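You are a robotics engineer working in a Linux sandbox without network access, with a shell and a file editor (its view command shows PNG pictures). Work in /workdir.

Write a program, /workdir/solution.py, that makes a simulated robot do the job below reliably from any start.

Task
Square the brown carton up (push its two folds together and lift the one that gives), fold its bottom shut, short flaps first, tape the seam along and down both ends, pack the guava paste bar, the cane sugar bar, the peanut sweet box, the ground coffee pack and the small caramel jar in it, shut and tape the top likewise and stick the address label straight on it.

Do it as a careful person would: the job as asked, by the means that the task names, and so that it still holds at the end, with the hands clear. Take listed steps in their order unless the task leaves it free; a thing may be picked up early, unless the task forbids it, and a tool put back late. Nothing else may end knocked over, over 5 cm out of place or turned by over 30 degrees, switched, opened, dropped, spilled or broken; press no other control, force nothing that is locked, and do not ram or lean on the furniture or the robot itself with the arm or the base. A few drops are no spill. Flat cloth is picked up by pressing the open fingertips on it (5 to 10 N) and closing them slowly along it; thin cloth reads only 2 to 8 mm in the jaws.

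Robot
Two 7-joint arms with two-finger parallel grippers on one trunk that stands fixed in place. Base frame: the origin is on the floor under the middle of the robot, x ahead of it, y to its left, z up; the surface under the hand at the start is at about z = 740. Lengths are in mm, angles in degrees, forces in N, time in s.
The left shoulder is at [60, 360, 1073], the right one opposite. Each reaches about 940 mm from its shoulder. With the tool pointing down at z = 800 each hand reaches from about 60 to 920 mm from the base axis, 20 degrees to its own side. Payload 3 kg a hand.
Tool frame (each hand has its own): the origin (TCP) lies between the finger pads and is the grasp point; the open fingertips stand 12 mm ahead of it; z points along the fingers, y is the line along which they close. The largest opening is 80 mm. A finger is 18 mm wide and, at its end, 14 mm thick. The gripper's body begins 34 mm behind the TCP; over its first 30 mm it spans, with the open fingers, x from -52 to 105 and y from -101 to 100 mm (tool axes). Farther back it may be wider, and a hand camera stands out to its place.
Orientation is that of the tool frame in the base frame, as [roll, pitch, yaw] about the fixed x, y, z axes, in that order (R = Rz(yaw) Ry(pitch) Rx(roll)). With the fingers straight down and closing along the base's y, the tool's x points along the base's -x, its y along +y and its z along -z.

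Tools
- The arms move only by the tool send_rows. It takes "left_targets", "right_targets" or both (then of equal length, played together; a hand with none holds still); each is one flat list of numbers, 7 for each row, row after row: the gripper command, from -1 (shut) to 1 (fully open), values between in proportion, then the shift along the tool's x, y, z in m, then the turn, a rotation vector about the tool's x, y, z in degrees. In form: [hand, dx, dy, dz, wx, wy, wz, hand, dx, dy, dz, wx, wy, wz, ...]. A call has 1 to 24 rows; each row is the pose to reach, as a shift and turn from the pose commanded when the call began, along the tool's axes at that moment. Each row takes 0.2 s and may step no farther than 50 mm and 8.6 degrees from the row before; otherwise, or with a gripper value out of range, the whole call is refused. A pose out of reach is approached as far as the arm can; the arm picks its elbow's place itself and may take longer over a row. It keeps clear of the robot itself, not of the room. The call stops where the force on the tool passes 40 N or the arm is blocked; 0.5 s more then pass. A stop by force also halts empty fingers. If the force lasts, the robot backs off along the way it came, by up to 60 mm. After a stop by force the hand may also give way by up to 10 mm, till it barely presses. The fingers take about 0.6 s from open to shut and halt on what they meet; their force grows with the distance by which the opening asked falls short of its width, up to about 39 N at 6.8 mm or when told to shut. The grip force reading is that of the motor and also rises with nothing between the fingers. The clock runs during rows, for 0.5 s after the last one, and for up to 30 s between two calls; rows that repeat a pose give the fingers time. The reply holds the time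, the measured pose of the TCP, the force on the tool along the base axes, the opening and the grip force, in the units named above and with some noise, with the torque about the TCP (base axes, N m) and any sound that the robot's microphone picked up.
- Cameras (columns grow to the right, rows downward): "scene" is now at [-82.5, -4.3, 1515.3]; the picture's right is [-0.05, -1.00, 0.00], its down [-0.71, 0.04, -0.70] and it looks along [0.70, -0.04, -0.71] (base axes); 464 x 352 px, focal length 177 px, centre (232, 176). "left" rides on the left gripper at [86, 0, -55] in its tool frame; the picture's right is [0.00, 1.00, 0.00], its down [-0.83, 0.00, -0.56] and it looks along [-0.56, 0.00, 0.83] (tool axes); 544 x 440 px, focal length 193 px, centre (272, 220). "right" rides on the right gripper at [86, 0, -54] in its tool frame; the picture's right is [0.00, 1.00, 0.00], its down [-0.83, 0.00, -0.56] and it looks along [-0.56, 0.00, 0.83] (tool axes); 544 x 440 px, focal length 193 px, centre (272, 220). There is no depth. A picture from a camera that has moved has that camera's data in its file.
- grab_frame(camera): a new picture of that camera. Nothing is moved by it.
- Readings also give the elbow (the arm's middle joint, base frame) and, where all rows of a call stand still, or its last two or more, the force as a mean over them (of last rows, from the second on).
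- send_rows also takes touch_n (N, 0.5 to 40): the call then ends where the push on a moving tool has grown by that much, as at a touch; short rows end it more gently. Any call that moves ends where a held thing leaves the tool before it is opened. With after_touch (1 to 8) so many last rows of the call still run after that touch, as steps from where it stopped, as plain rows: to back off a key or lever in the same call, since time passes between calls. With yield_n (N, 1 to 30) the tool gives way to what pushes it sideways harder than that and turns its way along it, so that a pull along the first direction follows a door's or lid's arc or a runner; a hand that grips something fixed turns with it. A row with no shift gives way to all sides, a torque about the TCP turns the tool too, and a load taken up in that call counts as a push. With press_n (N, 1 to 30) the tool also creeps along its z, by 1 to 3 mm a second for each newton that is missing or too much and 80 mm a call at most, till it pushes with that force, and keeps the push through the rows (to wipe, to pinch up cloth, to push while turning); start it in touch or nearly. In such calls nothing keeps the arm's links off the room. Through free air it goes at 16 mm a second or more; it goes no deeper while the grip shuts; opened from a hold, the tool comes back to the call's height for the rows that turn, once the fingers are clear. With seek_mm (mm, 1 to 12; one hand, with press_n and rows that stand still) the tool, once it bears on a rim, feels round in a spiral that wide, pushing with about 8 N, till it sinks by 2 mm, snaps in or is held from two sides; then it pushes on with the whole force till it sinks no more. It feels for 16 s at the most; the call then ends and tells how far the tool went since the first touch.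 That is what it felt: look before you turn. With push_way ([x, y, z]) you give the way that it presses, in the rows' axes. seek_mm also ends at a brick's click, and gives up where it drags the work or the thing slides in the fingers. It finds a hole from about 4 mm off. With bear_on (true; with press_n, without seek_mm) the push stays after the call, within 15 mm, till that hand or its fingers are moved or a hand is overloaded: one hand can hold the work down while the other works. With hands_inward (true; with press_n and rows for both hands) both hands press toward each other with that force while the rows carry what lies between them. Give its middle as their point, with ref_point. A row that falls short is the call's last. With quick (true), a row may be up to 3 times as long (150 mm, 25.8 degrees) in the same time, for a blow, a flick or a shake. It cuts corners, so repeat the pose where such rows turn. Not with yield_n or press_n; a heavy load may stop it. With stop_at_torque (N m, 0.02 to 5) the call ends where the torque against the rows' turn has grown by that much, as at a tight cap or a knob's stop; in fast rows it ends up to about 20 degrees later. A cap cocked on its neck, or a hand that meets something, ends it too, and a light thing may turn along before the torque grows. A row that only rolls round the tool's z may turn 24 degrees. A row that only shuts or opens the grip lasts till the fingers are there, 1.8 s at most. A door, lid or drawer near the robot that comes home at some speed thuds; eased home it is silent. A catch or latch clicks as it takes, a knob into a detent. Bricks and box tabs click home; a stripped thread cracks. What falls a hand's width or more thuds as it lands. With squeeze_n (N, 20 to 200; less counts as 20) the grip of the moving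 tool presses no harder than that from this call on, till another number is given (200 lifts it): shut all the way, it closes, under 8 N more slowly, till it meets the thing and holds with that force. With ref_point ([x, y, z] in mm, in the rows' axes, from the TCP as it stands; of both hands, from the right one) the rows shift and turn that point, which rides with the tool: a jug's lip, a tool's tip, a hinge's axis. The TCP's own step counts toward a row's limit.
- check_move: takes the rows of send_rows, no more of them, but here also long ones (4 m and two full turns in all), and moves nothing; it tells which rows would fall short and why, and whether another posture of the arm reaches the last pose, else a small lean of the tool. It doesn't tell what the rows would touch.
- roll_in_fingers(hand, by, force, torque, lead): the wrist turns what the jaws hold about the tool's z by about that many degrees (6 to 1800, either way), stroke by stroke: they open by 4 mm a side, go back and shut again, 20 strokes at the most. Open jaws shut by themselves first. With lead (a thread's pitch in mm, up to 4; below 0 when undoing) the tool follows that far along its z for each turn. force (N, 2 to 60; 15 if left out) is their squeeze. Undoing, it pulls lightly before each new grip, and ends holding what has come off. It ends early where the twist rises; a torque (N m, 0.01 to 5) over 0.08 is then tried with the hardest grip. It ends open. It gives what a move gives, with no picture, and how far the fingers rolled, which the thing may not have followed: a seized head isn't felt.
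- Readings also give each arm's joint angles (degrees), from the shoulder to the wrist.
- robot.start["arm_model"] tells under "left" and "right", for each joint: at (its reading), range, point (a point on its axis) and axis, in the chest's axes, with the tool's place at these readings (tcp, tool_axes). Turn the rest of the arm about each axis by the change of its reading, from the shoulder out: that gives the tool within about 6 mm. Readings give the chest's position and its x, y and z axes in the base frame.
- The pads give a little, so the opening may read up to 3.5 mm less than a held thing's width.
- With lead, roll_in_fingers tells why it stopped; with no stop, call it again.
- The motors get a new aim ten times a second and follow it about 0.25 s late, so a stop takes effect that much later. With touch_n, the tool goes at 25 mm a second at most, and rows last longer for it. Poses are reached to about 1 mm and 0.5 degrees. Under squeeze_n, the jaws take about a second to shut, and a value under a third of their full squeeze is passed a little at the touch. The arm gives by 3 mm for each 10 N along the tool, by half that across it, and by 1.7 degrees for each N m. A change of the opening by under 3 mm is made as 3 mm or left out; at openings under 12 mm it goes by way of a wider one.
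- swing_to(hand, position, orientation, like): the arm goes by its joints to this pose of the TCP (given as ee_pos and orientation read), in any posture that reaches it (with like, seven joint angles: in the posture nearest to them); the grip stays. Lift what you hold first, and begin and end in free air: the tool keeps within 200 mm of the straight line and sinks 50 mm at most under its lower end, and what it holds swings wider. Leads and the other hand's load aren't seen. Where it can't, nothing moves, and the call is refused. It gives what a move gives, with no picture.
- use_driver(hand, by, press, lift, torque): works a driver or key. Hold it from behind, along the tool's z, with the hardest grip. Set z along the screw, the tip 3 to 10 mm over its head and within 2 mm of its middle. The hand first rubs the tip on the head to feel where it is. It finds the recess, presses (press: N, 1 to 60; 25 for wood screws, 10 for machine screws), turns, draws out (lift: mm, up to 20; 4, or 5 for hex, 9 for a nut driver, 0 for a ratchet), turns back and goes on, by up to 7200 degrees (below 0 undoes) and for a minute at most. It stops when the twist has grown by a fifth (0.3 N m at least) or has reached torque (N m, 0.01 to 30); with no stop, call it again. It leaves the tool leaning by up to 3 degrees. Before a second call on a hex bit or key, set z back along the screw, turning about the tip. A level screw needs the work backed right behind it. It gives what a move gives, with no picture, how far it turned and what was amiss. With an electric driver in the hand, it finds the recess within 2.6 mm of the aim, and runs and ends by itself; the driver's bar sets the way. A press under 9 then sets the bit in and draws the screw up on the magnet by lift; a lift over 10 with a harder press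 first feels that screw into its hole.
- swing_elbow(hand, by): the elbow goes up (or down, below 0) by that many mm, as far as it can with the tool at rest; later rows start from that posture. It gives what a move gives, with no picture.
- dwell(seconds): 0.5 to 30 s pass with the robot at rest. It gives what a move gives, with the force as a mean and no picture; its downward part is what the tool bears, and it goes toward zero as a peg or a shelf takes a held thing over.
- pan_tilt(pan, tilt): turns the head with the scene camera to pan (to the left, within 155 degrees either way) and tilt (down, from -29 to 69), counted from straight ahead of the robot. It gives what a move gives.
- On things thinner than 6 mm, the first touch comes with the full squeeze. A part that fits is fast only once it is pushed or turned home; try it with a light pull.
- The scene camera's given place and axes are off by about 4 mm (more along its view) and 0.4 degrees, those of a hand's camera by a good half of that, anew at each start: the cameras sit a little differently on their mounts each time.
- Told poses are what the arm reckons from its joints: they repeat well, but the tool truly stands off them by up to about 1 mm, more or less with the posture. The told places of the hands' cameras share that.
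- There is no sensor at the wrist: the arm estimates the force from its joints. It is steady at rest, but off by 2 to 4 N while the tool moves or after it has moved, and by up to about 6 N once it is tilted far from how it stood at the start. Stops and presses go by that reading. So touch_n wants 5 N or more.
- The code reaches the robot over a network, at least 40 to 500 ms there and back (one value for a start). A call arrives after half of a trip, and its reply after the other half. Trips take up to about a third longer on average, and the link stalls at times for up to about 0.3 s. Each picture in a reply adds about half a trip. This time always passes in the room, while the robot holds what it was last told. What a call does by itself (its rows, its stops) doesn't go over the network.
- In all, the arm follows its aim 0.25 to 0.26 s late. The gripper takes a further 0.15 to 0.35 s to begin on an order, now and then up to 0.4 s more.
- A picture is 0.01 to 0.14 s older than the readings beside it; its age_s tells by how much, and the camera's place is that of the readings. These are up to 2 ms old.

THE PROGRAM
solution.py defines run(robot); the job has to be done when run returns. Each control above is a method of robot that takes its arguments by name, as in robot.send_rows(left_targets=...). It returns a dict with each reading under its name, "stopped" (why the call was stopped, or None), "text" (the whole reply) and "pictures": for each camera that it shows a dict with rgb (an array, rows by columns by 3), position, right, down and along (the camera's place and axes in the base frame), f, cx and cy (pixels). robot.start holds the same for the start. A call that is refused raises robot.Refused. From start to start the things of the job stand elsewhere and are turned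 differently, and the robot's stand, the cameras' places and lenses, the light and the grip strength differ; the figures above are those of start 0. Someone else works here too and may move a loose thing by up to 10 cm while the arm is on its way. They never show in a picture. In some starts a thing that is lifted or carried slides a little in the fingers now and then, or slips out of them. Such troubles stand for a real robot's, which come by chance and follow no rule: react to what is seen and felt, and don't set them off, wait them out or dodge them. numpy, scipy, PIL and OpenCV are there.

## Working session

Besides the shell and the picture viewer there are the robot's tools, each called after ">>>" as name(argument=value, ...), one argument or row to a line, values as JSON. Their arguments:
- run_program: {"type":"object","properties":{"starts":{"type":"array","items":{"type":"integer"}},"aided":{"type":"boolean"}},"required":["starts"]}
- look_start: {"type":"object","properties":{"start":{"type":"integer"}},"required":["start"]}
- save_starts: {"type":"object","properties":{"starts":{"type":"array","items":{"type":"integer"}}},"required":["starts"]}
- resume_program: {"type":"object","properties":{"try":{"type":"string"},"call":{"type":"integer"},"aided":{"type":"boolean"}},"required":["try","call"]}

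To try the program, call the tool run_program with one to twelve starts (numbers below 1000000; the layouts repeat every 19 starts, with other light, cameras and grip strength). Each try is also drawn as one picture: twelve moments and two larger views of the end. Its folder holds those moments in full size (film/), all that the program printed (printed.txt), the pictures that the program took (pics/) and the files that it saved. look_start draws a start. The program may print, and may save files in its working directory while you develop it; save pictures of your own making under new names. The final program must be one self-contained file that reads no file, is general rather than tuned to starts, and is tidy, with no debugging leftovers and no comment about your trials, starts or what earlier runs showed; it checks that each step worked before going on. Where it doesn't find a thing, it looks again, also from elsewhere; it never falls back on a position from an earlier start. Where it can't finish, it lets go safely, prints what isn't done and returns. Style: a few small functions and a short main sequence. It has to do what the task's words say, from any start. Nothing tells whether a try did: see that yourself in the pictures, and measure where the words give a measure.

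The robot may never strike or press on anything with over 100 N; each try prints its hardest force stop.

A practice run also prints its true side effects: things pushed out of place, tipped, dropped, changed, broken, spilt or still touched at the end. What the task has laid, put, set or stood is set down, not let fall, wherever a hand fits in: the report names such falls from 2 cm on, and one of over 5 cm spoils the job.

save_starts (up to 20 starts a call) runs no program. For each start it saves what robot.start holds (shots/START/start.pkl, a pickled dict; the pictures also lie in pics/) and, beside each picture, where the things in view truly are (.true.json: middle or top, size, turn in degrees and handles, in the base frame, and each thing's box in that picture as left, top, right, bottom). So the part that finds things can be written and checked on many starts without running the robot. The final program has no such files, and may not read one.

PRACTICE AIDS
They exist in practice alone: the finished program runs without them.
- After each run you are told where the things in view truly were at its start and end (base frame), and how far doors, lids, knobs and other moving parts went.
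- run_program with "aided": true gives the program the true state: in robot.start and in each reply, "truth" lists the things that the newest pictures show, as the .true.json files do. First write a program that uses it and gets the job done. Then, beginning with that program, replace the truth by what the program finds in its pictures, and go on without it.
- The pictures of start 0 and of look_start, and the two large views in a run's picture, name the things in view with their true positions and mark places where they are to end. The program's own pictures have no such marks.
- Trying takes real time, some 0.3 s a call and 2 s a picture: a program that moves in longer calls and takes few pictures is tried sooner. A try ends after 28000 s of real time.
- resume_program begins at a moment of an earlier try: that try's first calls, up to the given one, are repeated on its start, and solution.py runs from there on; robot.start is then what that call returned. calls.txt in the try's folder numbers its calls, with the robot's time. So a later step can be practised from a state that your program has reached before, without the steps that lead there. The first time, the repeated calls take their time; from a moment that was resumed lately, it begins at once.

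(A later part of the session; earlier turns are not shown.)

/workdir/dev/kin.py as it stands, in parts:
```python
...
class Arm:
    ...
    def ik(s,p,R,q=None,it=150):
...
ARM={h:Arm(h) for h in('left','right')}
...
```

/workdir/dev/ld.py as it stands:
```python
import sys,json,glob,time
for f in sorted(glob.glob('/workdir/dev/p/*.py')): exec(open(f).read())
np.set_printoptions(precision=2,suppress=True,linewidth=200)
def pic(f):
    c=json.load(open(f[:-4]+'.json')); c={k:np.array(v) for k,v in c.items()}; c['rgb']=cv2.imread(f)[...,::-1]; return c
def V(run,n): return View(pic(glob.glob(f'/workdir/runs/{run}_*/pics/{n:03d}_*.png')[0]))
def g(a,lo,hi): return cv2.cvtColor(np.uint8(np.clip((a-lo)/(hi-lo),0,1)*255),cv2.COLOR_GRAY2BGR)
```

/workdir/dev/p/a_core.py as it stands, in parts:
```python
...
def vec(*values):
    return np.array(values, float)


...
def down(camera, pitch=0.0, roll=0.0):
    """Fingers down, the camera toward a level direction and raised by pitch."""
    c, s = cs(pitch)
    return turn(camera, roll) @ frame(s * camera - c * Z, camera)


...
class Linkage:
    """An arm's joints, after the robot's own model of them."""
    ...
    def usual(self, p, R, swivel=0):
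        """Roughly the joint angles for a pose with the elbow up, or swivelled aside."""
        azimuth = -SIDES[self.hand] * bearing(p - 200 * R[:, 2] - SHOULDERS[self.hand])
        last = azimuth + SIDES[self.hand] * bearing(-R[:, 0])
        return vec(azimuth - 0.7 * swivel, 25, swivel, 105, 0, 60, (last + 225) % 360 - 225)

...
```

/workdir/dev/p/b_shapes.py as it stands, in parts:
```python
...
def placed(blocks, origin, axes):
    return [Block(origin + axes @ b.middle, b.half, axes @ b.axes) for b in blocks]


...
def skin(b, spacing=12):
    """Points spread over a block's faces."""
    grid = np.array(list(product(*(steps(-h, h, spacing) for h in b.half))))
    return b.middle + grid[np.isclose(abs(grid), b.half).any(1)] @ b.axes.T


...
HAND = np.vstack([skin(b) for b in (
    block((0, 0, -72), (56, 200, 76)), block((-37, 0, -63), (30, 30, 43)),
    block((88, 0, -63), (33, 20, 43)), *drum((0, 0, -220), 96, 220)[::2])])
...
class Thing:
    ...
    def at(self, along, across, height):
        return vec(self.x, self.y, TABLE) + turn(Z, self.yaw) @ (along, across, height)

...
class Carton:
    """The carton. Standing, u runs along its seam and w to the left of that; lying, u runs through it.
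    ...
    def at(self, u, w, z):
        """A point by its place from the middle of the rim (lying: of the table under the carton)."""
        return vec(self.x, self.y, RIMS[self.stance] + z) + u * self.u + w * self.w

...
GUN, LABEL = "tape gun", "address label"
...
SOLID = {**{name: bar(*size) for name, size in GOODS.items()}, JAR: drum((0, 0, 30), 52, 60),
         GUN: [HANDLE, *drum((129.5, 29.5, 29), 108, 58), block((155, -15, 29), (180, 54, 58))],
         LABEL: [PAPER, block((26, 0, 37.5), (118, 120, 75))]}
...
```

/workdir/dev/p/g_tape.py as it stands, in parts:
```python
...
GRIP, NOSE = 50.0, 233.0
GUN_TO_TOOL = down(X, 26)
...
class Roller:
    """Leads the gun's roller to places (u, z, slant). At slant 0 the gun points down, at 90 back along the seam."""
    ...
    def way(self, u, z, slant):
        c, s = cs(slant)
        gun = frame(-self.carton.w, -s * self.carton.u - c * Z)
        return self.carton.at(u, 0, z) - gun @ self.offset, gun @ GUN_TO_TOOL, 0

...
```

```bash
cd /workdir/dev; cat dbg.py; cat bld.py; cat xp.py; cat f1.sh lg.sh; cat ed.py; ls
```

```text
# ================================================================ dev only
import time, traceback, pickle, json
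np.set_printoptions(precision=0, suppress=True, linewidth=200)
_log = open('log.txt', 'w'); _truth = {}; _n = [0]
def log(*a): print(*a, file=_log, flush=True)
def _i(v): return '[' + ' '.join('%d' % round(x) for x in v) + ']'
def _note(r):
    for t in r.get('truth', []): _truth[t['name']] = t
def _angles():
    o = []
    for n, t in sorted(_truth.items()):
        if 'now' in t and 'back wall' not in n and 'right wall' not in n and abs(t['now']) > .6: o.append(''.join(w[0] for w in n.split()[2:]) + '=%d' % round(t['now']))
    return ' '.join(o)
_call = Arms.call
def call(self, tool, hands, **a):
    who = [f.name for f in traceback.extract_stack()[:-1] if f.name not in ('_run_code','_run_module_as_main','run_path','_run_module_code','call','play','move','shift','<genexpr>','run','<module>','wrapped','attempt')][-2:]
    try: return _call(self, tool, hands, **a)
    finally:
        l = self.last; _note(l)
        extra = [x[:110] for x in l['text'].split('\n') if any(w in x for w in ('stopped in', 'out of reach', 'leant', 'heard'))]
        log(f"  {_n[0]} t{l['t']:.0f} {'>'.join(who)}", *[f"{h[0]}{_i(l[h+'_ee_pos'])} F{_i(l[h+'_force'])} w{l[h+'_width']:.1f}" + (f" q{_i(l[h+'_joint angles'])}" if tool != 'send_rows' else '') for h in hands or ['right']], *extra)
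        if TRACE and any(w in TRACE for w in who):
            _note(self.robot.grab_frame(camera='scene')); t=_truth.get('brown carton inside'); w=_truth.get('brown carton back wall'); c=self.carton; loc=lambda p: _i(turn(Z,-c.yaw)@(vec(*p)-c.at(0,0,0))); log('      TR', loc(t['top']), loc(w['centre']), t['yaw'], 'tilt', t.get('tilt'), _angles())
Arms.call = call
_views = []
def view(self, hand):
    r = self.robot.grab_frame(camera=hand); _note(r); v = View(r['pictures'][hand]); v.n = _n[0]; v.hand = hand; return v
Bench.view = view
_fit = fit
def fit(views, colour, thing, **strides):
    t0 = time.time(); out, share = _fit(views, colour, thing, **strides); ims = []
    for v in views:
        im = np.ascontiguousarray(v.picture['rgb'][..., ::-1]).copy()
        m = outline(im.shape[:2], [v.project(corners(b)) for b in out.blocks()])
        cv2.drawContours(im, cv2.findContours(m, cv2.RETR_LIST, cv2.CHAIN_APPROX_NONE)[0], -1, (0, 255, 0), 1); ims.append(im[:330])
    if colour == 'card': pickle.dump(([{k: x for k, x in v.picture.items()} for v in views], thing.__dict__, out.__dict__, {k: t for k, t in _truth.items() if 'carton' in k}), open(f'fit{views[0].n:03d}.pkl', 'wb'))
    if colour == "card": cv2.imwrite(f'fit{views[0].n:03d}_{colour[:5]}.jpg', np.hstack(ims))
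    if colour == 'card':
        msg = f"{out.stance} {out.x:.0f} {out.y:.0f} {out.yaw:.1f} c{out.corner:.0f} flaps {_i((out.near, out.far, out.left, out.right))}"
        t = _truth.get('brown carton inside'); w = _truth.get('brown carton back wall')
        if t: msg += f" | true in {_i(t['top'])} yaw {t['yaw']} bw {_i(w['centre']) if w else ''} {_angles()}"
    else:
        msg = f"{out.x:.0f} {out.y:.0f} {out.yaw:.0f}"
        t = next((t for n, t in _truth.items() if colour in n and 'goal' not in n), None)
        if t:
            c = t['handles'][0] if colour == GUN else t['centre']; per = 360 if colour == GUN else 180
            dy = (out.yaw - t['yaw'] - 90 * (colour == LABEL) + per / 2) % per - per / 2
            msg += f" | err {out.x - c[0]:.1f} {out.y - c[1]:.1f} {dy * (colour != JAR):.1f} tilt {t['tilt']}"
    log(f"FIT {views[0].n} {colour[:8]} {share:.2f} {msg}")
    return out, share
Bench.fit = None
_begun = set()
_plain = [(t, s) for t, s in STEPS]
def _wrap(i, title, step):
    def wrapped(bench):
        log(f"STEP {i} {title} n={_n[0]} t={bench.last['t']:.0f}")
        pickle.dump((_n[0], {k: (t.x, t.y, t.yaw) for k, t in bench.things.items()}, bench.carton and bench.carton.__dict__, bench.gun_place and (bench.gun_place.x, bench.gun_place.y, bench.gun_place.yaw)), open(f'state{i}.pkl' if i not in _begun else f'state{i}_{_n[0]}.pkl', 'wb')); _begun.add(i)
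        try: return step(bench)
        except Exception as e:
            log('FAIL', i, title, type(e).__name__, str(e)[:200], '@', '>'.join(f.name for f in traceback.extract_tb(e.__traceback__)[1:]))
            for c in ('scene', 'left', 'right'): _note(bench.robot.grab_frame(camera=c))
            log('   ', _angles()); raise
    return wrapped
STEPS = [(t, _wrap(i, t, s)) for i, (t, s) in enumerate(_plain)][FIRST:LAST]
_init = Bench.__init__
def init(self, robot):
    class Counted:
        start, Refused = {**MODEL, **robot.start}, robot.Refused
        def __getattr__(_, name):
            def f(**a):
                _n[0] += 1; return getattr(robot, name)(**a)
            return f
    _init(self, Counted())
    if STATE:
        _n[0], things, carton, gun = STATE
        self.things = {k: Thing(*v, COLOURED[k]) for k, v in things.items()}
        self.carton = carton and Carton(**carton); self.gun_place = gun and Thing(*gun, COLOURED[GUN])
Bench.__init__ = init
_run = run
def run(robot):
    try: _run(robot)
    except (Failed, robot.Refused) as e: print('ended:', str(e)[:100])
def _tell(cls, name):
    f = getattr(cls, name)
    def g(self, *a):
        v = f(self, *a); log(f'FELT {name} {v:.1f}'); return v
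    setattr(cls, name, g)
_tell(Roller, 'feel_wall'); _tell(Roller, 'feel_top')
_taped = taped
def taped(*a):
    v = _taped(*a); log(f'FELT taped {v:.2f}'); return v
#!/usr/bin/env python3
# bld.py            -> final program;  bld.py dev [last] [run first]  -> with logging, steps first..last
import os,sys,glob,pickle,py_compile
src=''.join(open(f).read().rstrip('\n')+'\n\n\n' for f in sorted(glob.glob('/workdir/dev/p/*.py'))).rstrip('\n')+'\n'
a=sys.argv[1:]
if a:
    last=int(a[1]) if len(a)>1 else 99; first=0; state=None
    if len(a)>2:
        first=int(a[3]); d=(glob.glob('/workdir/runs/'+a[2].replace('_','_start')) if '_' in a[2] else glob.glob(f'/workdir/runs/{a[2]}_*'))[0]; state=pickle.load(open(f'{d}/state{first}.pkl','rb')); print('resume',d.split('/')[-1],'call',state[0])
    S=pickle.load(open('/workdir/shots/0/start.pkl','rb')); M={k:S[k] for k in ('arm_model','chest position')}
    src+=f'\nTRACE={os.environ.get("TRACE","").split()!r}\nMODEL={M!r}\nFIRST,LAST,STATE={first},{last+1},{state!r}\n'+open('/workdir/dev/dbg.py').read()
open('/workdir/solution.py','w').write(src); py_compile.compile('/workdir/solution.py',doraise=True); print('built',src.count('\n'),'lines')
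#!/usr/bin/env python3
# xp.py NNN_start step file.py : dev build whose only step is experiment(bench) from file.py, with that step's saved state
import subprocess,sys
subprocess.run(['./bld.py','dev',sys.argv[2],sys.argv[1],sys.argv[2]],check=True)
open('/workdir/solution.py','a').write('\n'+open(sys.argv[3]).read()+'\ndef run(robot):\n    experiment(Bench(robot))\n')
#!/bin/bash
# f1.sh run_start step [ctx] [nth] : the nth failure in that step with the calls before it
D=/workdir/runs/${1/_/_start}
python3 - "$D" $2 ${3:-4} ${4:-1} <<'Q'
import sys,re
L=open(sys.argv[1]+'/log.txt').read().split('\n'); I=[i for i,l in enumerate(L) if l.startswith('FAIL '+sys.argv[2]+' ')]; i=I[int(sys.argv[4])-1]
for l in L[i-int(sys.argv[3]):i+1]:
    l=re.sub(r'; the commanded.*?(@|$)',r' \1',l).replace('tape_seam_and_near_end','tsn').replace('bring_into_the_open','bio').replace('the force on the tool','F').replace('><genexpr>>play>call>call','').replace('stopped in ','')
    print(l[:200])
Q
#!/bin/bash
# lg.sh run_start [ctx] [width] [all]: failures with the calls before them; 'all' adds steps and fits
D=$(ls -d /workdir/runs/${1/_/_start} 2>/dev/null || ls -d /workdir/runs/$1_*); echo $D
python3 - "$D" ${2:-3} ${3:-190} ${4:-} <<'P'
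import sys,re
L=open(sys.argv[1]+'/log.txt').read().split('\n'); c=int(sys.argv[2]); keep=set(); n=0
for i,l in enumerate(L):
    if l.startswith('FAIL'):
        n+=1
        if n<3: keep|=set(range(i-c,i+2))
    if n<3 and re.search('out of reach|leant|force on the tool passed|blocked|thud|left the tool',l): keep.add(i)
    if len(sys.argv)>4 and l.startswith(('STEP','FIT')): keep.add(i)
for i in sorted(keep): print(L[i][:int(sys.argv[3])])
P
def sub(f,a,b):
    f='/workdir/dev/p/'+[x for x in __import__('os').listdir('/workdir/dev/p') if x.startswith(f)][0]
    s=open(f).read(); assert s.count(a)==1,(f,a[:60],s.count(a)); open(f,'w').write(s.replace(a,b))
def fn(f,name,new):
    "replace top-level def/class"
    import re
    f='/workdir/dev/p/'+[x for x in __import__('os').listdir('/workdir/dev/p') if x.startswith(f)][0]
    s=open(f).read(); m=re.search(r'^(def|class) '+name+r'\b.*?(?=^\S|\Z)',s,re.S|re.M); assert m,name
    open(f,'w').write(s[:m.start()]+(new.strip('\n')+'\n\n\n' if new else '')+s[m.end():])
bld.py
bx.sh
col.py
cst.py
dbg.py
e1.py
e10.py
e11.py
e12.py
e13.py
e14.py
e15.py
e2.py
e3.py
e4.py
e5.py
e6.py
e7.py
e8.py
e8tape.py
e9.py
ed.py
ev.py
f1.sh
fake.py
fl.py
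fp.py
geo.py
kin.py
last.sh
lay.json
ld.py
lg.sh
lib0.py
log.txt
mk.sh
mklay.py
mont.py
p
p_106
pk.py
plan.py
ps.py
sh.sh
show.sh
slips.py
sq.py
t1.py
t10.py
t11.py
t12.py
t2.py
t3.py
t4.py
t5.py
t6.py
t7.py
t8.py
t9.py
tail.py
tails.py
tc.py
th.py
th2.py
tp.py
unf.py
vt1.py
vt2.py
x.py
x1.py
xp.py
```

```bash
cd /workdir; ls; ls tries | tail -30; cat dev/fake.py; cat dev/lay.json | head -c 3000
```

```text
__pycache__
dev
pics
runs
shots
solution.py
start0
tab.py
"offline kinematic run of steps 2.. : fake.py layouts [first last]"
import kin,ps
exec(open("ld.py").read())
L=json.load(open('lay.json')); NAMES=dict(guava=GUAVA,cane=CANE,peanut=PEANUT,coffee=COFFEE,jar=JAR,label=LABEL,gun=GUN)
import traceback
def where(): return '>'.join([f.name for f in traceback.extract_stack()[:-1] if f.name not in ('<module>','send_rows','swing_to','call','play','move','<genexpr>','shift','swing','note','main')][-2:])
class Fake:
    class Refused(Exception): pass
    def __init__(s):
        s.q={h:np.array([5,1,0,113,0,66,3.]) for h in SIDES}; s.P={h:kin.ARM[h].fk(np.radians(s.q[h]))[:2] for h in SIDES}; s.w={h:80 for h in SIDES}; s.bad={}; s.start={**s.reply(),'arm_model':kin.S['arm_model'],'chest position':kin.S['chest position']}
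    def reply(s,stopped=None):
        r=dict(text='heard: snap',stopped=stopped,t=0)
        for h in SIDES:
            r.update({h+'_ee_pos':s.P[h][0],h+'_orientation':Rotation.from_matrix(s.P[h][1]).as_euler('xyz',degrees=True),h+'_force':[0,0,0],h+'_width':s.w[h],h+'_finger_force':0,h+'_elbow':kin.ARM[h].fk(np.radians(s.q[h]))[2][3],h+'_joint angles':s.q[h]})
        return r
    def note(s,h,p,R,q,e,a):
        lo,hi=np.degrees(kin.ARM[h].rng.T); m=np.minimum(q-lo,hi-q); m[3]=q[3]-24 if q[3]<90 else m[3]
        if e>2 or a>1 or m.min()<3:
            k=(where(),h); v=(round(e),round(-m.min()),'j%d'%(m.argmin()+1),tuple(int(x) for x in p))
            s.bad[k]=max(s.bad.get(k,v),v)
    def send_rows(s,**a):
        for h in SIDES:
            if h+'_targets' not in a: continue
            p0,R0=s.P[h]; T=np.reshape(a[h+'_targets'],(-1,7)); last=s.P[h]
            for i,t in enumerate(T):
                p=p0+R0@t[1:4]*1000; R=R0@Rotation.from_rotvec(t[4:],degrees=True).as_matrix()
                if i<len(T)-1 and np.linalg.norm(p-last[0])<25 and np.trace(R.T@last[1])>2.985: continue
                q,e,an,_=kin.ARM[h].ik(p,R,s.q[h],it=12); s.note(h,p,R,q,e,an); s.q[h]=q; last=(p,R)
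            s.P[h]=(p,R); s.w[h]=(t[0]+1)*40
        return s.reply('as much as was asked' if a.get('touch_n')==5 else None)
    def swing_to(s,hand,position,orientation,like):
        p=vec(*position); R=Rotation.from_euler('xyz',orientation,degrees=True).as_matrix()
        q,e,a,_=kin.ARM[hand].ik(p,R,vec(*like),it=40); s.note(hand,p,R,q,e,a); s.q[hand]=q; s.P[hand]=(p,R); return s.reply()
    def swing_elbow(s,hand,by):
        A=kin.ARM[hand]; z=A.fk(np.radians(s.q[hand]))[2][3][2]+by; q=s.q[hand]
        for _ in range(40):
            x,Q,P,Ax=A.fk(np.radians(q)); n=np.linalg.svd(np.vstack([np.cross(Ax,x-P).T/300,Ax.T]))[2][-1]
            dz=A.fk(np.radians(q+n))[2][3][2]-P[3][2]
            if abs(z-P[3][2])<4: break
            q=A.ik(*s.P[hand],q+n*np.clip((z-P[3][2])/dz,-5,5),it=6)[0]
        s.q[hand]=q; return s.reply()
def require(c,m): pass
def fit_thing(v,n,t): return t,1
Bench.view=lambda s,h:None
moved={}
def find(s,*names):
    next(s.lookouts("left" if names[0] in GOODS else "right"))
    for n in names:
        if n in moved: s.things[n]=moved.pop(n)
Bench.find=find
_sd=set_down
def set_down(bench,name,p,*a):
    _sd(bench,name,p,*a)
    if 'bring' in where()+traceback.extract_stack()[-2].name: moved[name]=replace(bench.things[name],x=p[0],y=p[1],yaw=0); print('   moved',name,np.round(p))
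taped=lambda *a:1
_fit=fit
def fit(v,c,t,**k): return t,1
def main(k,first,last):
    r=Fake(); b=Bench(r); b.things={NAMES[n]:Thing(*v,COLOURED[NAMES[n]]) for n,v in L[k].items() if n in NAMES}
    b.carton=Carton(586,-145,0,'lying',72)
    if first>3: b.carton=Carton(**work_spot(b,'upright' if first>8 else 'bottom up'),near=-50*(first>11),far=-50*(first>11),left=-50*(first>11),right=-50*(first>11))
    for i,(t,st) in list(enumerate(STEPS))[first:last+1]:
        st(b)
        if i in(3,8,9) : print(k,i,'carton',round(b.carton.x),round(b.carton.y),round(b.carton.yaw))
        for kk,v in r.bad.items(): print('   ',k,i,*kk,*v)
        r.bad={}
for k in sys.argv[1].split(','): main(k,*map(int,sys.argv[2:4] or (3,99)))
{"0": {"flat": [710.0, -10.0, 0.0], "guava": [575.0, 258.0, -54.0], "cane": [755.0, 309.0, -83.0], "peanut": [847.0, 295.0, 52.0], "coffee": [794.0, 488.0, 75.0], "jar": [665.0, 386.0, -84.0], "label": [695.0, -485.0, 0.0], "gun": [631.0, -337.0, 2.0]}, "1": {"flat": [685.6384046693228, -41.83058025925882, 6.0], "guava": [700.0, 299.0, 13.0], "cane": [581.0, 307.0, 30.0], "peanut": [703.0, 540.0, 98.0], "coffee": [857.0, 242.0, 94.0], "jar": [581.0, 513.0, -90.0], "label": [728.0, -510.0, -15.0], "gun": [708.0, -313.0, -5.0]}, "2": {"flat": [710.0, -110.0, 0.0], "guava": [610.0, 180.0, -88.0], "cane": [729.0, 157.0, 79.0], "peanut": [841.0, 340.0, -168.0], "coffee": [698.0, 369.0, -10.0], "jar": [868.0, 136.0, -170.0], "label": [695.0, -585.0, 0.0], "gun": [631, -437, 2]}, "3": {"flat": [710.0, -60.0, 0.0], "guava": [640.0, 247.0, 70.0], "cane": [889.0, 184.0, 103.0], "peanut": [727.0, 263.0, 109.0], "coffee": [784.0, 404.0, -85.0], "jar": [615.0, 386.0, -27.0], "label": [695.0, -535.0, 0.0], "gun": [631.0, -387.0, 2.0]}, "4": {"flat": [710.0, 90.0, 0.0], "guava":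 [705.0, 369.0, -170.0], "cane": [699.0, 594.0, -83.0], "peanut": [860.0, 403.0, -34.0], "coffee": [831.0, 554.0, 152.0], "jar": [570.0, 477.0, -170.0], "label": [695.0, -385.0, 0.0], "gun": [631.0, -237.0, 2.0]}, "5": {"flat": [723.0764439872385, -75.8944910110258, 10.0], "guava": [644.0, 219.0, -94.0], "cane": [749.0, 217.0, 169.0], "peanut": [934.0, 243.0, -67.0], "coffee": [765.0, 371.0, -84.0], "jar": [865.0, 455.0, -39.0], "label": [665.0, -553.0, -27.0], "gun": [671.0, -330.0, -9.0]}, "6": {"flat": [691.0764439872385, -68.89449101102582, 10.0], "guava": [622.0, 216.0, 133.0], "cane": [860.0, 263.0, -134.0], "peanut": [738.0, 280.0, -119.0], "coffee": [865.0, 412.0, 116.0], "jar": [680.0, 434.0, -130.0], "label": [674.0, -577.0, 20.0], "gun": [646.0, -390.0, 0.0]}, "7": {"flat": [711.1490457983616, 75.0069401226029, -9.0], "guava": [609.0, 428.0, 155.0], "cane": [720.0, 357.0, -85.0], "peanut": [840.0, 366.0, -103.0], "coffee": [904.0, 495.0, -53.0], "jar": [737.0, 530.0, -31.0], "label": [705.0, -370.0, -25.0], "gun": [656.0, -204.0, -8.0]}, "8": {"flat": [704.4662810167224, -7.4568382049573785, 15.0], "guava": [616.0, 301.0, -99.0], "cane": [697.0, 403.0, 104.0], "peanut": [918.0, 271.0, 93.0], "coffee": [830.0, 305.0, -80.0], "jar": [715.0, 301.0, -162.0], "label": [880.0, -528.0, 36.0], "gun": [711.0, -337.0, 2.0]}, "9": {"flat": [710.0, 40.0, 0.0], "guava": [670.0, 318.0, 95.0], "cane": [769.0, 333.0, 143.0], "peanut": [866.0, 470.0, 98.0], "coffee": [739.0, 458.0, 68.0], "jar": [567.0, 366.0, 1.0], "label": [695.0, -435.0, 0.0], "gun": [631.0, -287.0, 2.0]}, "10": {"flat": [710.0, -60.0, 0.0], "guava": [806.0, 346.0, -155.0], "cane": [671.0, 233.0, 81.0], "peanut": [859.0, 243.0, 49.0], "coffee": [708.0, 439.0, -9.0], "jar": [587.0, 319.0, 78.0], "label": [695.0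, -535.0, 0.0], "gun": [631.0, -387.0, 2.0]}, "11": {"flat": [739.4897727833056, -31.238628485071246, -3.0], "guava"ls: cannot access 'tries': No such file or directory
```

```bash
cd /workdir/dev; cat kin.py | head -60; cat ld.py; grep -h "tape_seam_and_near_end" ../runs/109_start97/log.txt | head -30 | cut -c1-170 | sed 's/tape_seam_and_near_end/tsn/'
```

```text
import numpy as np, pickle
from scipy.spatial.transform import Rotation as Rot
from lib0 import *
S=pickle.load(open('/workdir/shots/0/start.pkl','rb'))
def rv(a,t):
    K=np.array([[0,-a[2],a[1]],[a[2],0,-a[0]],[-a[1],a[0],0]]); return np.eye(3)+np.sin(t)*K+(1-np.cos(t))*K@K
class Arm:
    def __init__(s,h):
        m=S['arm_model'][h]; c=np.array(S['chest position'])
        s.q0=np.radians(m['at']); s.P=np.array(m['point'])+c; s.A=np.array([unit(a) for a in m['axis']])
        s.tcp=np.array(m['tcp'])+c; s.R0=np.array(m['tool_axes']).T; s.rng=np.radians(m['range'])
        s.home=np.radians([0,10,0,110,0,60,0])
    def fk(s,q):
        R=np.eye(3);t=np.zeros(3);P=[];A=[]
        for i in range(7):
            p=R@s.P[i]+t;a=R@s.A[i];P.append(p);A.append(a)
            Q=rv(a,q[i]-s.q0[i]);R=Q@R;t=Q@(t-p)+p
        return R@s.tcp+t,R@s.R0,np.array(P),np.array(A)
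    def ik(s,p,R,q=None,it=150):
        q=(s.home if q is None else np.radians(q)).copy()
        for k in range(it):
            x,Q,P,A=s.fk(q)
            e=np.r_[(p-x)/300,Rot.from_matrix(R@Q.T).as_rotvec()]
            if np.linalg.norm(e)<1e-3:break
            J=np.vstack([np.cross(A,x-P).T/300,A.T])
            n=np.linalg.norm(e)
            if n>.3:e=e*.3/n
            free=np.ones(7)
            for _ in range(3):
                Jf=J*free
                d=Jf.T@np.linalg.solve(Jf@Jf.T+1e-3*np.eye(6),e)
                bad=((q+d<s.rng[:,0])|(q+d>s.rng[:,1]))&(free>0)
                if not bad.any():break
                free[bad]=0
            q=np.clip(q+d,s.rng[:,0],s.rng[:,1])
        x,Q,P,A=s.fk(q)
        return np.degrees(q),np.linalg.norm(p-x),np.degrees(Rot.from_matrix(R@Q.T).magnitude()),P
ARM={h:Arm(h) for h in('left','right')}
def chk(h,p,R,q=None,tag=''):
    q,e,a,P=ARM[h].ik(np.array(p,float),R,q)
    print(tag,h,np.round(p),'q',np.round(q).astype(int),'err %.0f %.0f'%(e,a),'elbow',np.round(P[3]),'wrist',np.round(P[4]));return q
if __name__=='__main__':
    print(ARM['right'].fk(np.radians([32, 43, -26, 92, 4, 52, 99]))[0])
    for y in(200,100,0,-100,-200):
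        for x in (550,650,750):
            chk('right',(x,y,800),DOWN)
    for y in(150,0,-150):
        chk('right',(600,y,1000),rot('y',-90)@DOWN)
import sys,json,glob,time
for f in sorted(glob.glob('/workdir/dev/p/*.py')): exec(open(f).read())
np.set_printoptions(precision=2,suppress=True,linewidth=200)
def pic(f):
    c=json.load(open(f[:-4]+'.json')); c={k:np.array(v) for k,v in c.items()}; c['rgb']=cv2.imread(f)[...,::-1]; return c
def V(run,n): return View(pic(glob.glob(f'/workdir/runs/{run}_*/pics/{n:03d}_*.png')[0]))
def g(a,lo,hi): return cv2.cvtColor(np.uint8(np.clip((a-lo)/(hi-lo),0,1)*255),cv2.COLOR_GRAY2BGR)
  198 t445 tsn>release_flaps l[570 39 965] F[-1 -1 -2] w79.9
  199 t448 tsn>release_flaps l[618 388 1097] F[0 -1 -2] w79.9
  201 t459 tsn>go r[412 210 1004] F[-4 -2 -4] w21.8 heard: rip
  202 t460 tsn>go r[406 217 983] F[-2 -3 -3] w21.8
  203 t464 tsn>hold_flaps l[660 -23 1001] F[0 -1 0] w79.9
  204 t466 tsn>hold_flaps l[660 -23 946] F[0 0 0] w79.9
  206 t474 tsn>go r[413 207 947] F[-8 3 -2] w22.8 heard: rip, rip
  207 t479 tsn>go r[463 154 1039] F[-2 -3 -4] w22.4
  208 t480 tsn>go r[465 152 1039] F[-3 -2 -4] w22.4
  209 t481 tsn>go r[466 150 1040] F[-6 0 -3] w22.4 heard: snap
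  210 t484 tsn>go r[430 190 1014] F[-2 -4 -5] w22.4
  211 t486 tsn>release_flaps l[660 -23 962] F[0 0 -1] w79.9
  212 t490 tsn>release_flaps l[618 387 1093] F[0 -1 -2] w79.9
  213 t494 tape_shut>tsn r[536 73 1025] F[0 0 -4] w21.8
  438 t1022 tsn>release_flaps l[576 30 882] F[0 -1 -2] w79.9
  439 t1025 tsn>release_flaps l[618 384 1096] F[0 -1 -1] w79.9
  441 t1036 tsn>go r[410 196 921] F[-3 -4 -2] w22.1
  442 t1037 tsn>go r[402 203 901] F[-2 -4 -2] w22.1
  443 t1041 tsn>hold_flaps l[671 -25 919] F[-1 -1 -1] w79.9
  444 t1044 tsn>hold_flaps l[668 -25 862] F[0 -1 1] w79.9
  446 t1050 tsn>go r[410 194 864] F[-8 3 -3] w23.1 heard: rip, rip, snap, rip
  447 t1056 tsn>go r[462 144 956] F[-1 -2 -4] w22.8 heard: rip
  448 t1057 tsn>go r[465 141 957] F[-2 -1 -4] w22.8 heard: snap
  449 t1060 tsn>go r[428 178 933] F[-2 -4 -3] w22.8
  450 t1062 tsn>release_flaps l[669 -25 879] F[0 0 -2] w79.9
  451 t1066 tsn>release_flaps l[620 383 1095] F[0 -1 0] w79.9
  452 t1070 tape_shut>tsn r[541 66 943] F[0 0 -4] w22.1
```

```bash
cd /workdir/dev; cat > t13.py <<'E'
import kin
exec(open("ld.py").read())
def seg(P,a,b):
    t=np.clip((P-a)@(b-a)/((b-a)@(b-a)),0,1); return np.linalg.norm(P-a-t[:,None]*(b-a),axis=1).min()
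class B: pass
for stance in('bottom up','upright'):
  for y,yaw in((-25,-45),(70,-39)):
    c=Carton(626,y,yaw,stance); b=B(); b.carton=c; r=Roller(b); wall=-137
    path=[(u,15,-4) for u in(25,-40,-118)]+[(wall+8,18,-20),(wall-1,17,-35),(wall-5,12,-47),(wall-9,6,-58),(wall-9,-3,-80),(wall+9,-41,-80),(wall+4,-41,-43),(wall-15,-41,-55)]
    pts=[]
    for pl in path:
        p,R,_=r.way(*pl); G=R@GUN_TO_TOOL.T; o=p-G@vec(GRIP,0,29)
        pts.append(np.vstack([skin(k) for k in placed(SOLID[GUN],o,G)]+[HAND@R.T+p]))
    pts=np.vstack(pts)
    for u,w,pitch in((-70,70,-25),(-30,70,-25),(10,70,-25)):
      p,R=c.at(u,w,8),down(c.w,pitch); out=[]
      for sw in(0,-20,-35,-50,-70):
        L=Linkage(kin.S,'left'); like=L.usual(p,R,sw)
        q,e,a,P=kin.ARM['left'].ik(p,R,like)
        lo,hi=np.degrees(kin.ARM['left'].rng.T)
        out.append(f"sw{sw} m{np.minimum(q-lo,hi-q).min():.0f} ua{seg(pts,P[1],P[3]):.0f} fa{seg(pts,P[3],P[5]):.0f}")
        if sw==-35: k=(np.round(q),np.round(P[3]))
      print(stance,y,u,*out,sep=' | '); print('      ',*k)
E
python3 t13.py
```

```text
bottom up | -25 | -70 | sw0 m70 ua201 fa43 | sw-20 m70 ua190 fa29 | sw-35 m69 ua179 fa19 | sw-50 m67 ua167 fa11 | sw-70 m64 ua152 fa10
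       [  36.   30.  -18.   97.   34.   69. -132.] [ 259.  247. 1306.]
bottom up | -25 | -30 | sw0 m63 ua166 fa37 | sw-20 m63 ua160 fa20 | sw-35 m62 ua157 fa10 | sw-50 m61 ua143 fa9 | sw-70 m58 ua126 fa8
       [  35.   37.  -16.   87.   34.   73. -129.] [ 281.  235. 1279.]
bottom up | -25 | 10 | sw0 m56 ua124 fa26 | sw-20 m56 ua118 fa10 | sw-35 m55 ua116 fa2 | sw-50 m53 ua112 fa5 | sw-70 m51 ua99 fa4
       [  33.   44.  -15.   74.   34.   77. -126.] [ 303.  225. 1244.]
bottom up | 70 | -70 | sw0 m65 ua175 fa39 | sw-20 m66 ua168 fa30 | sw-35 m66 ua161 fa26 | sw-50 m66 ua153 fa25 | sw-70 m67 ua140 fa21
       [  30.   23.  -19.  108.   33.   66. -135.] [ 243.  284. 1332.]
bottom up | 70 | -30 | sw0 m71 ua166 fa37 | sw-20 m71 ua155 fa30 | sw-35 m70 ua146 fa24 | sw-50 m68 ua136 fa15 | sw-70 m65 ua124 fa6
       [  30.   29.  -18.   99.   33.   69. -133.] [ 266.  272. 1311.]
bottom up | 70 | 10 | sw0 m65 ua141 fa31 | sw-20 m65 ua138 fa25 | sw-35 m64 ua128 fa13 | sw-50 m62 ua117 fa5 | sw-70 m60 ua102 fa4
       [  29.   35.  -17.   89.   34.   72. -130.] [ 288.  262. 1285.]
upright | -25 | -70 | sw0 m62 ua224 fa55 | sw-20 m62 ua217 fa45 | sw-35 m61 ua208 fa40 | sw-50 m60 ua195 fa31 | sw-70 m58 ua180 fa22
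       [  33.   38.  -14.   98.   36.   62. -136.] [ 286.  236. 1274.]
upright | -25 | -30 | sw0 m56 ua192 fa52 | sw-20 m56 ua187 fa41 | sw-35 m55 ua184 fa30 | sw-50 m54 ua172 fa20 | sw-70 m52 ua158 fa11
       [  33.   44.  -13.   87.   36.   65. -132.] [ 303.  226. 1246.]
upright | -25 | 10 | sw0 m49 ua152 fa43 | sw-20 m49 ua148 fa34 | sw-35 m48 ua145 fa23 | sw-50 m47 ua143 fa15 | sw-70 m46 ua132 fa6
       [  32.   51.  -12.   75.   35.   69. -128.] [ 320.  219. 1211.]
upright | 70 | -70 | sw0 m64 ua203 fa57 | sw-20 m65 ua195 fa41 | sw-35 m65 ua188 fa31 | sw-50 m66 ua181 fa21 | sw-70 m64 ua170 fa11
       [  27.   31.  -15.  109.   36.   58. -139.] [ 277.  273. 1301.]
upright | 70 | -30 | sw0 m63 ua195 fa50 | sw-20 m63 ua185 fa34 | sw-35 m62 ua178 fa24 | sw-50 m61 ua168 fa14 | sw-70 m59 ua154 fa5
       [  27.   37.  -14.  100.   36.   61. -136.] [ 294.  263. 1279.]
upright | 70 | 10 | sw0 m57 ua171 fa44 | sw-20 m58 ua167 fa28 | sw-35 m57 ua160 fa17 | sw-50 m55 ua149 fa7 | sw-70 m53 ua137 fa4
       [  27.   42.  -13.   90.   36.   64. -133.] [ 312.  255. 1253.]
```

```bash
cd /workdir/dev; sed -i 's/for sw in(0,-20,-35,-50,-70)/for sw in(0,35,60,90,120)/; s/sw==-35/sw==90/' t13.py; python3 t13.py; python3 -c "
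import kin,numpy as np
a=kin.ARM['left']; print(np.round(np.degrees(a.rng.T))); print(np.round(a.P))"
```

```text
bottom up | -25 | -70 | sw0 m70 ua201 fa43 | sw35 m66 ua207 fa71 | sw60 m60 ua209 fa90 | sw90 m56 ua210 fa101 | sw120 m59 ua209 fa93
       [ -23.   43.   53.   98.  -11.   63. -105.] [ 316.  397. 1272.]
bottom up | -25 | -30 | sw0 m63 ua166 fa37 | sw35 m59 ua174 fa66 | sw60 m54 ua175 fa85 | sw90 m51 ua176 fa94 | sw120 m53 ua175 fa88
       [ -16.   48.   50.   88.  -12.   67. -103.] [ 337.  373. 1246.]
bottom up | -25 | 10 | sw0 m56 ua124 fa26 | sw35 m52 ua131 fa58 | sw60 m48 ua133 fa73 | sw90 m45 ua134 fa79 | sw120 m47 ua133 fa75
       [  -8.   54.   48.   75.  -13.   71. -102.] [ 353.  342. 1216.]
bottom up | 70 | -70 | sw0 m65 ua175 fa39 | sw35 m64 ua176 fa63 | sw60 m64 ua176 fa83 | sw90 m62 ua176 fa96 | sw120 m64 ua176 fa88
       [ -38.   37.   58.  110.   -9.   60. -107.] [ 280.  445. 1299.]
bottom up | 70 | -30 | sw0 m71 ua166 fa37 | sw35 m67 ua173 fa62 | sw60 m61 ua175 fa82 | sw90 m57 ua175 fa94 | sw120 m60 ua175 fa86
       [ -31.   42.   54.  101.  -11.   62. -105.] [ 305.  429. 1277.]
bottom up | 70 | 10 | sw0 m65 ua141 fa31 | sw35 m61 ua147 fa59 | sw60 m55 ua146 fa78 | sw90 m52 ua145 fa88 | sw120 m55 ua146 fa81
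       [ -24.   47.   51.   90.  -12.   66. -104.] [ 329.  408. 1252.]
upright | -25 | -70 | sw0 m62 ua224 fa55 | sw35 m58 ua232 fa81 | sw60 m53 ua233 fa97 | sw90 m50 ua233 fa105 | sw120 m52 ua233 fa98
       [ -19.   49.   47.   99.  -14.   55. -106.] [ 340.  392. 1237.]
upright | -25 | -30 | sw0 m56 ua192 fa52 | sw35 m52 ua198 fa77 | sw60 m47 ua202 fa92 | sw90 m45 ua203 fa99 | sw120 m47 ua202 fa92
       [ -13.   54.   45.   89.  -14.   59. -105.] [ 355.  367. 1212.]
upright | -25 | 10 | sw0 m49 ua152 fa43 | sw35 m45 ua156 fa67 | sw60 m41 ua159 fa81 | sw90 m39 ua160 fa87 | sw120 m41 ua159 fa81
       [  -6.   60.   44.   76.  -15.   64. -104.] [ 367.  337. 1182.]
upright | 70 | -70 | sw0 m64 ua203 fa57 | sw35 m63 ua211 fa79 | sw60 m59 ua214 fa95 | sw90 m55 ua214 fa104 | sw120 m58 ua214 fa96
       [ -32.   44.   50.  110.  -13.   51. -108.] [ 311.  444. 1264.]
upright | 70 | -30 | sw0 m63 ua195 fa50 | sw35 m59 ua203 fa80 | sw60 m54 ua204 fa94 | sw90 m51 ua203 fa102 | sw120 m53 ua203 fa96
       [ -26.   48.   48.  101.  -14.   55. -107.] [ 331.  426. 1243.]
upright | 70 | 10 | sw0 m57 ua171 fa44 | sw35 m53 ua174 fa76 | sw60 m49 ua175 fa90 | sw90 m46 ua175 fa96 | sw120 m49 ua174 fa90
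       [ -20.   53.   46.   91.  -14.   59. -105.] [ 349.  404. 1218.]
[[-164.  -99. -164.    6. -164.  -33. -209.]
 [ 164.   99.  164.  174.  164.  179.  119.]]
[[  60.  360. 1073.]
 [  60.  360. 1073.]
 [ -87.  372. 1353.]
 [ -15.  360. 1391.]
 [ 345.  311. 1241.]
 [ 345.  311. 1241.]
 [ 433.  300. 1134.]]
```

```bash
cd /workdir/dev; grep -h "^FAIL" ../runs/109_start*/log.txt | cut -c1-150 | sort | uniq -c | sort -k3n | head -60; ./f1.sh 109_96 2 6; ./f1.sh 109_101 6 7
```

```text
      1 FAIL 1 make room Failed something is in the way of the fingers @ make_room>bring_into_the_open>lift_goods>take>require
      1 FAIL 1 make room Failed the fingers have missed @ make_room>bring_into_the_open>lift_goods>take>require
      2 FAIL 2 square the carton up Failed stopped in row 23 (left hand): the force on the tool passed its limit at 40 N (the readings are from after the stop
      1 FAIL 4 spread the long bottom flaps Failed the long flaps do not stay spread @ spread_long_flaps>require
      1 FAIL 6 fold the long bottom flaps Failed stopped in row 6 (left hand): the arm was blocked (hand on something outside); the commanded pose is now the 
      1 FAIL 6 fold the long bottom flaps Failed stopped in row 7 (left hand): the arm was blocked (hand on something outside); the commanded pose is now the 
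      1 FAIL 7 tape the bottom Failed a pose was out of reach @ tape_shut>tape_far_end>go>move><genexpr>>play>call>call>require
      1 FAIL 7 tape the bottom Failed stopped in row 3 (right hand): the force on the tool passed its limit at 45 N (the readings are from after the stop); th
      1 FAIL 7 tape the bottom Failed stopped in row 3 (right hand): the force on the tool passed its limit at 61 N (the readings are from after the stop); th
      1 FAIL 7 tape the bottom Failed the carton does not look as it should @ tape_shut>check_tape>measure_carton
      1 FAIL 7 tape the bottom Slipped it slipped out of the fingers @ tape_shut>take_gun>move><genexpr>>play>call>call
      1 FAIL 7 tape the bottom Slipped it slipped out of the fingers @ tape_shut>tape_far_end>move><genexpr>>play>call>call
      2 FAIL 7 tape the bottom Failed stopped in row 3 (right hand): the force on the tool passed its limit at 40 N (the readings are from after the stop); th
      8 FAIL 7 tape the bottom Refused it found no way there; nothing moved @ tape_shut>check_tape>swing>call>call>f>call>_answer
      2 FAIL 13 pack the cane sugar bar Refused it found no way there; nothing moved @ pack>bring_into_the_open>carry>swing>call>call>f>call>_answer
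      1 FAIL 15 pack the ground coffee pack Slipped it slipped out of the fingers @ pack>lift_goods>shift>move><genexpr>>play>call>call
      1 FAIL 16 pack the small caramel jar Failed a pose was out of reach @ pack>swing>move><genexpr>>play>call>call>require
      1 FAIL 20 stick the label on Failed a pose was out of reach @ stick_label>lay_label>move><genexpr>>play>call>call>require
      3 FAIL 20 stick the label on Failed a pose was out of reach @ stick_label>take_label>approach>swing>move><genexpr>>play>call>call>require
      4 FAIL 20 stick the label on Failed the address label does not stay in its place @ stick_label>take_label>approach
  23 t32 open_out>rub r[583 -180 772] F[0 -26 1] w80.0
  24 t34 open_out>rub r[583 -179 785] F[0 -26 2] w80.0
  25 t36 open_out>rub r[583 -175 806] F[0 -23 4] w80.0
  26 t38 open_out>rub r[583 -167 833] F[1 -20 7] w80.0
  27 t39 open_out>rub r[582 -158 856] F[0 -12 8] w80.0
  28 t45 square_up>open_out l[587 235 762] F[-1 6 5] w49.9 r[585 -58 926] F[1 -6 3] w80.0 row 23 (left hand): F passed its limit at 40 N (the readings are from after the
FAIL 2 square the carton up Failed row 23 (left hand): F passed its limit at 40 N (the readings are from after the stop) @ square_up>open_out>move>require
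  77 t157 fold_long_flaps>swing r[493 -151 1097] F[1 0 -1] w50.2 q[24 -17 1 136 5 52 -24]
  78 t159 shut_long_flaps>fold_long_flaps l[660 20 992] F[1 0 1] w80.2
  79 t161 shut_long_flaps>fold_long_flaps l[661 21 932] F[-1 0 2] w79.8
  80 t163 fold_long_flaps>fold r[493 -152 947] F[1 1 -1] w50.2
  81 t168 fold_long_flaps>fold l[661 21 932] F[0 1 1] w79.8 r[570 -73 1009] F[-1 -1 0] w50.2
  82 t170 fold_long_flaps>fold l[661 21 932] F[-1 1 2] w80.2 r[592 -52 976] F[-1 1 4] w50.2
  83 t172 fold_long_flaps>fold l[661 21 933] F[1 1 1] w80.2 r[597 -48 958] F[0 1 3] w50.2 row 7 (left hand): the arm was blocked (hand on something outside) 
FAIL 6 fold the long bottom flaps Failed row 7 (left hand): the arm was blocked (hand on something outside) @ shut_long_flaps>fold_long_flaps>fold>move>require
```

```bash
cd /workdir/dev; ./f1.sh 109_98 13 16; echo; ./f1.sh 109_96 16 12; grep -c . ../runs/109_start96/log.txt; tail -5 ../runs/109_start96/log.txt | cut -c1-200; tail -5 ../runs/109_start96/printed.txt | cut -c1-150;  tail -5 ../runs/109_start98/printed.txt | cut -c1-150
```

```text
  266 t531 pack>set_down l[668 -80 991] F[-1 2 -1] w57.6
STEP 13 pack the cane sugar bar n=266 t=531
  267 t534 lookouts>swing l[620 330 1101] F[0 1 1] w57.6 q[7 1 -4 113 0 66 3]
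FIT 268 cane sug 0.96 890 189 -78 | err 1.0 5.0 -1.5 tilt 0
  269 t541 approach>swing l[854 260 956] F[-1 0 0] w57.6 q[-9 46 15 75 32 46 97]
  270 t542 lift_goods>approach l[854 261 866] F[0 1 -1] w77.7
FIT 271 cane sug 0.98 886 183 -77 | err -2.5 -0.8 0.0 tilt 0
  272 t544 lift_goods>take l[875 205 796] F[0 0 1] w77.7
  273 t546 lift_goods>take l[886 182 764] F[-2 0 0] w77.7
  274 t548 take>grip l[886 182 763] F[-1 0 0] w50.1
  275 t549 bio>lift_goods l[887 183 803] F[-1 1 0] w50.1
  276 t550 pack>bio l[886 183 853] F[1 1 -2] w50.1
  277 t552 bio>carry l[800 182 960] F[1 0 -2] w50.1
  278 t552 carry>swing l[800 182 960] F[1 0 -2] w50.1 q[-4 37 16 92 38 35 98]
  279 t554 carry>swing l[760 350 1055] F[-1 1 -2] w50.1
  280 t554 carry>swing l[760 350 1055] F[-1 1 -2] w50.1 q[-17 22 13 98 40 52 89]
FAIL 13 pack the cane sugar bar Refused it found no way there; nothing moved @ pack>bio>carry>swing>call>call>f>call>_answer

  312 t625 lookouts>swing l[620 330 1100] F[0 -1 0] w62.1 q[7 1 -4 113 0 66 3]
FIT 313 small ca 0.83 580 512 0 | err -1.5 -1.5 -0.0 tilt 0
  314 t629 approach>swing l[517 488 997] F[2 1 1] w62.1 q[3 -14 -25 156 -40 6 -145]
  315 t631 lift_goods>approach l[516 489 907] F[0 0 1] w72.0
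FIT 316 small ca 0.90 582 514 0 | err 1.2 1.0 -0.0 tilt 0
  317 t632 lift_goods>take l[562 507 830] F[0 -1 0] w72.0
  318 t635 lift_goods>take l[582 514 796] F[-1 -1 0] w72.0
  319 t637 take>grip l[583 513 796] F[-1 -1 0] w51.1
  320 t638 pack>lift_goods l[583 513 836] F[0 0 -3] w51.1
  321 t639 pack l[582 514 960] F[0 0 -2] w51.1
  322 t639 pack>swing l[582 514 960] F[0 0 -2] w51.1 q[25 20 -53 118 -134 -24 -40]
  323 t641 pack>swing l[602 428 1040] F[-1 0 -3] w51.1 left hand out of reach, approached as far as the arm can: row 5 (row 5: joint 5, 6 at its end (1 is at the sho
FAIL 16 pack the small caramel jar Failed a pose was out of reach @ pack>swing>move>require
396
  385 t719 let_go l[580 514 826] F[-1 -1 -2] w51.1
  386 t721 let_go>lower l[583 514 796] F[0 -1 1] w51.1
  387 t723 let_go>grip l[583 514 795] F[0 0 2] w72.0
  388 t725 let_go l[584 513 1026] F[1 1 0] w72.0
  389 t730 park>swing l[620 330 1100] F[-2 1 0] w72.0 q[-19 1 22 113 -1 66 3]
Trouble at 'pack the small caramel jar': a pose was out of reach
Trouble at 'pack the small caramel jar': a pose was out of reach
Trouble at 'pack the small caramel jar': a pose was out of reach
Trouble at 'pack the small caramel jar': a pose was out of reach
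Not done: pack the small caramel jar; fold the short top flaps; fold the long top flaps; tape the top; stick the label on; put the gun back
Trouble at 'pack the cane sugar bar': it found no way there; nothing moved
Trouble at 'pack the cane sugar bar': it found no way there; nothing moved
Trouble at 'pack the cane sugar bar': it found no way there; nothing moved
Trouble at 'pack the cane sugar bar': it found no way there; nothing moved
Not done: pack the cane sugar bar; pack the peanut sweet box; pack the ground coffee pack; pack the small caramel jar; fold the short top flaps; fold 
```

```bash
cd /workdir/dev; cat slips.py; python3 slips.py '10[3-9]' | cut -c1-220
```

```text
import glob,re,sys
for f in sorted(sum((glob.glob(f'/workdir/runs/{g}_*/log.txt') for g in sys.argv[1:]),[])):
    L=open(f).read().split('\n'); n=0; o=[]; step=''
    for i,l in enumerate(L):
        if l.startswith('STEP'): step=l.split()[1]
        m=re.match(r'\s+(\d+) t(\d+) (\S+) [lr]\[(.*?)\]',l)
        if not m: continue
        if m[3].endswith('take>grip'): n+=1; t0=int(m[2]); z0=int(m[4].split()[2])
        if 'left the tool' in l or 'held thing' in l: o.append(f"s{step} {m[3].split('>')[-1]} +{int(m[2])-t0}s dz{int(m[4].split()[2])-z0} at[{m[4]}]")
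    print(f.split('/')[3],'takes',n,'|','; '.join(o))
103_start0 takes 1 | 
104_start0 takes 0 | 
105_start14 takes 0 | 
105_start21 takes 0 | 
105_start26 takes 11 | 
105_start8 takes 1 | 
106_start12 takes 19 | 
106_start14 takes 7 | 
106_start15 takes 10 | 
106_start21 takes 6 | 
106_start5 takes 3 | s6 take_gun +3s dz143 at[736 -371 912]; s7 carry_between +119s dz148 at[696 144 917]
106_start8 takes 2 | 
107_start12 takes 2 | 
107_start24 takes 7 | 
107_start27 takes 5 | s7 put_gun_down +96s dz61 at[755 -337 829]
107_start33 takes 8 | 
108_start12 takes 10 | 
108_start27 takes 6 | s7 take_gun +3s dz151 at[756 -335 920]; s7 put_gun_down +102s dz202 at[757 -338 971]; s7 take_gun +2s dz32 at[752 -337 801]
108_start33 takes 4 | 
109_start100 takes 3 | 
109_start101 takes 5 | s7 tape_far_end +7s dz334 at[744 -325 1102]; s7 put_gun_down +94s dz30 at[698 -389 799]
109_start96 takes 6 | 
109_start97 takes 12 | s15 lift_goods +1s dz39 at[699 369 813]
109_start98 takes 6 | 
109_start99 takes 11 | s7 put_gun_down +93s dz111 at[675 -216 880]; s7 take_gun +4s dz279 at[679 -219 1048]
```

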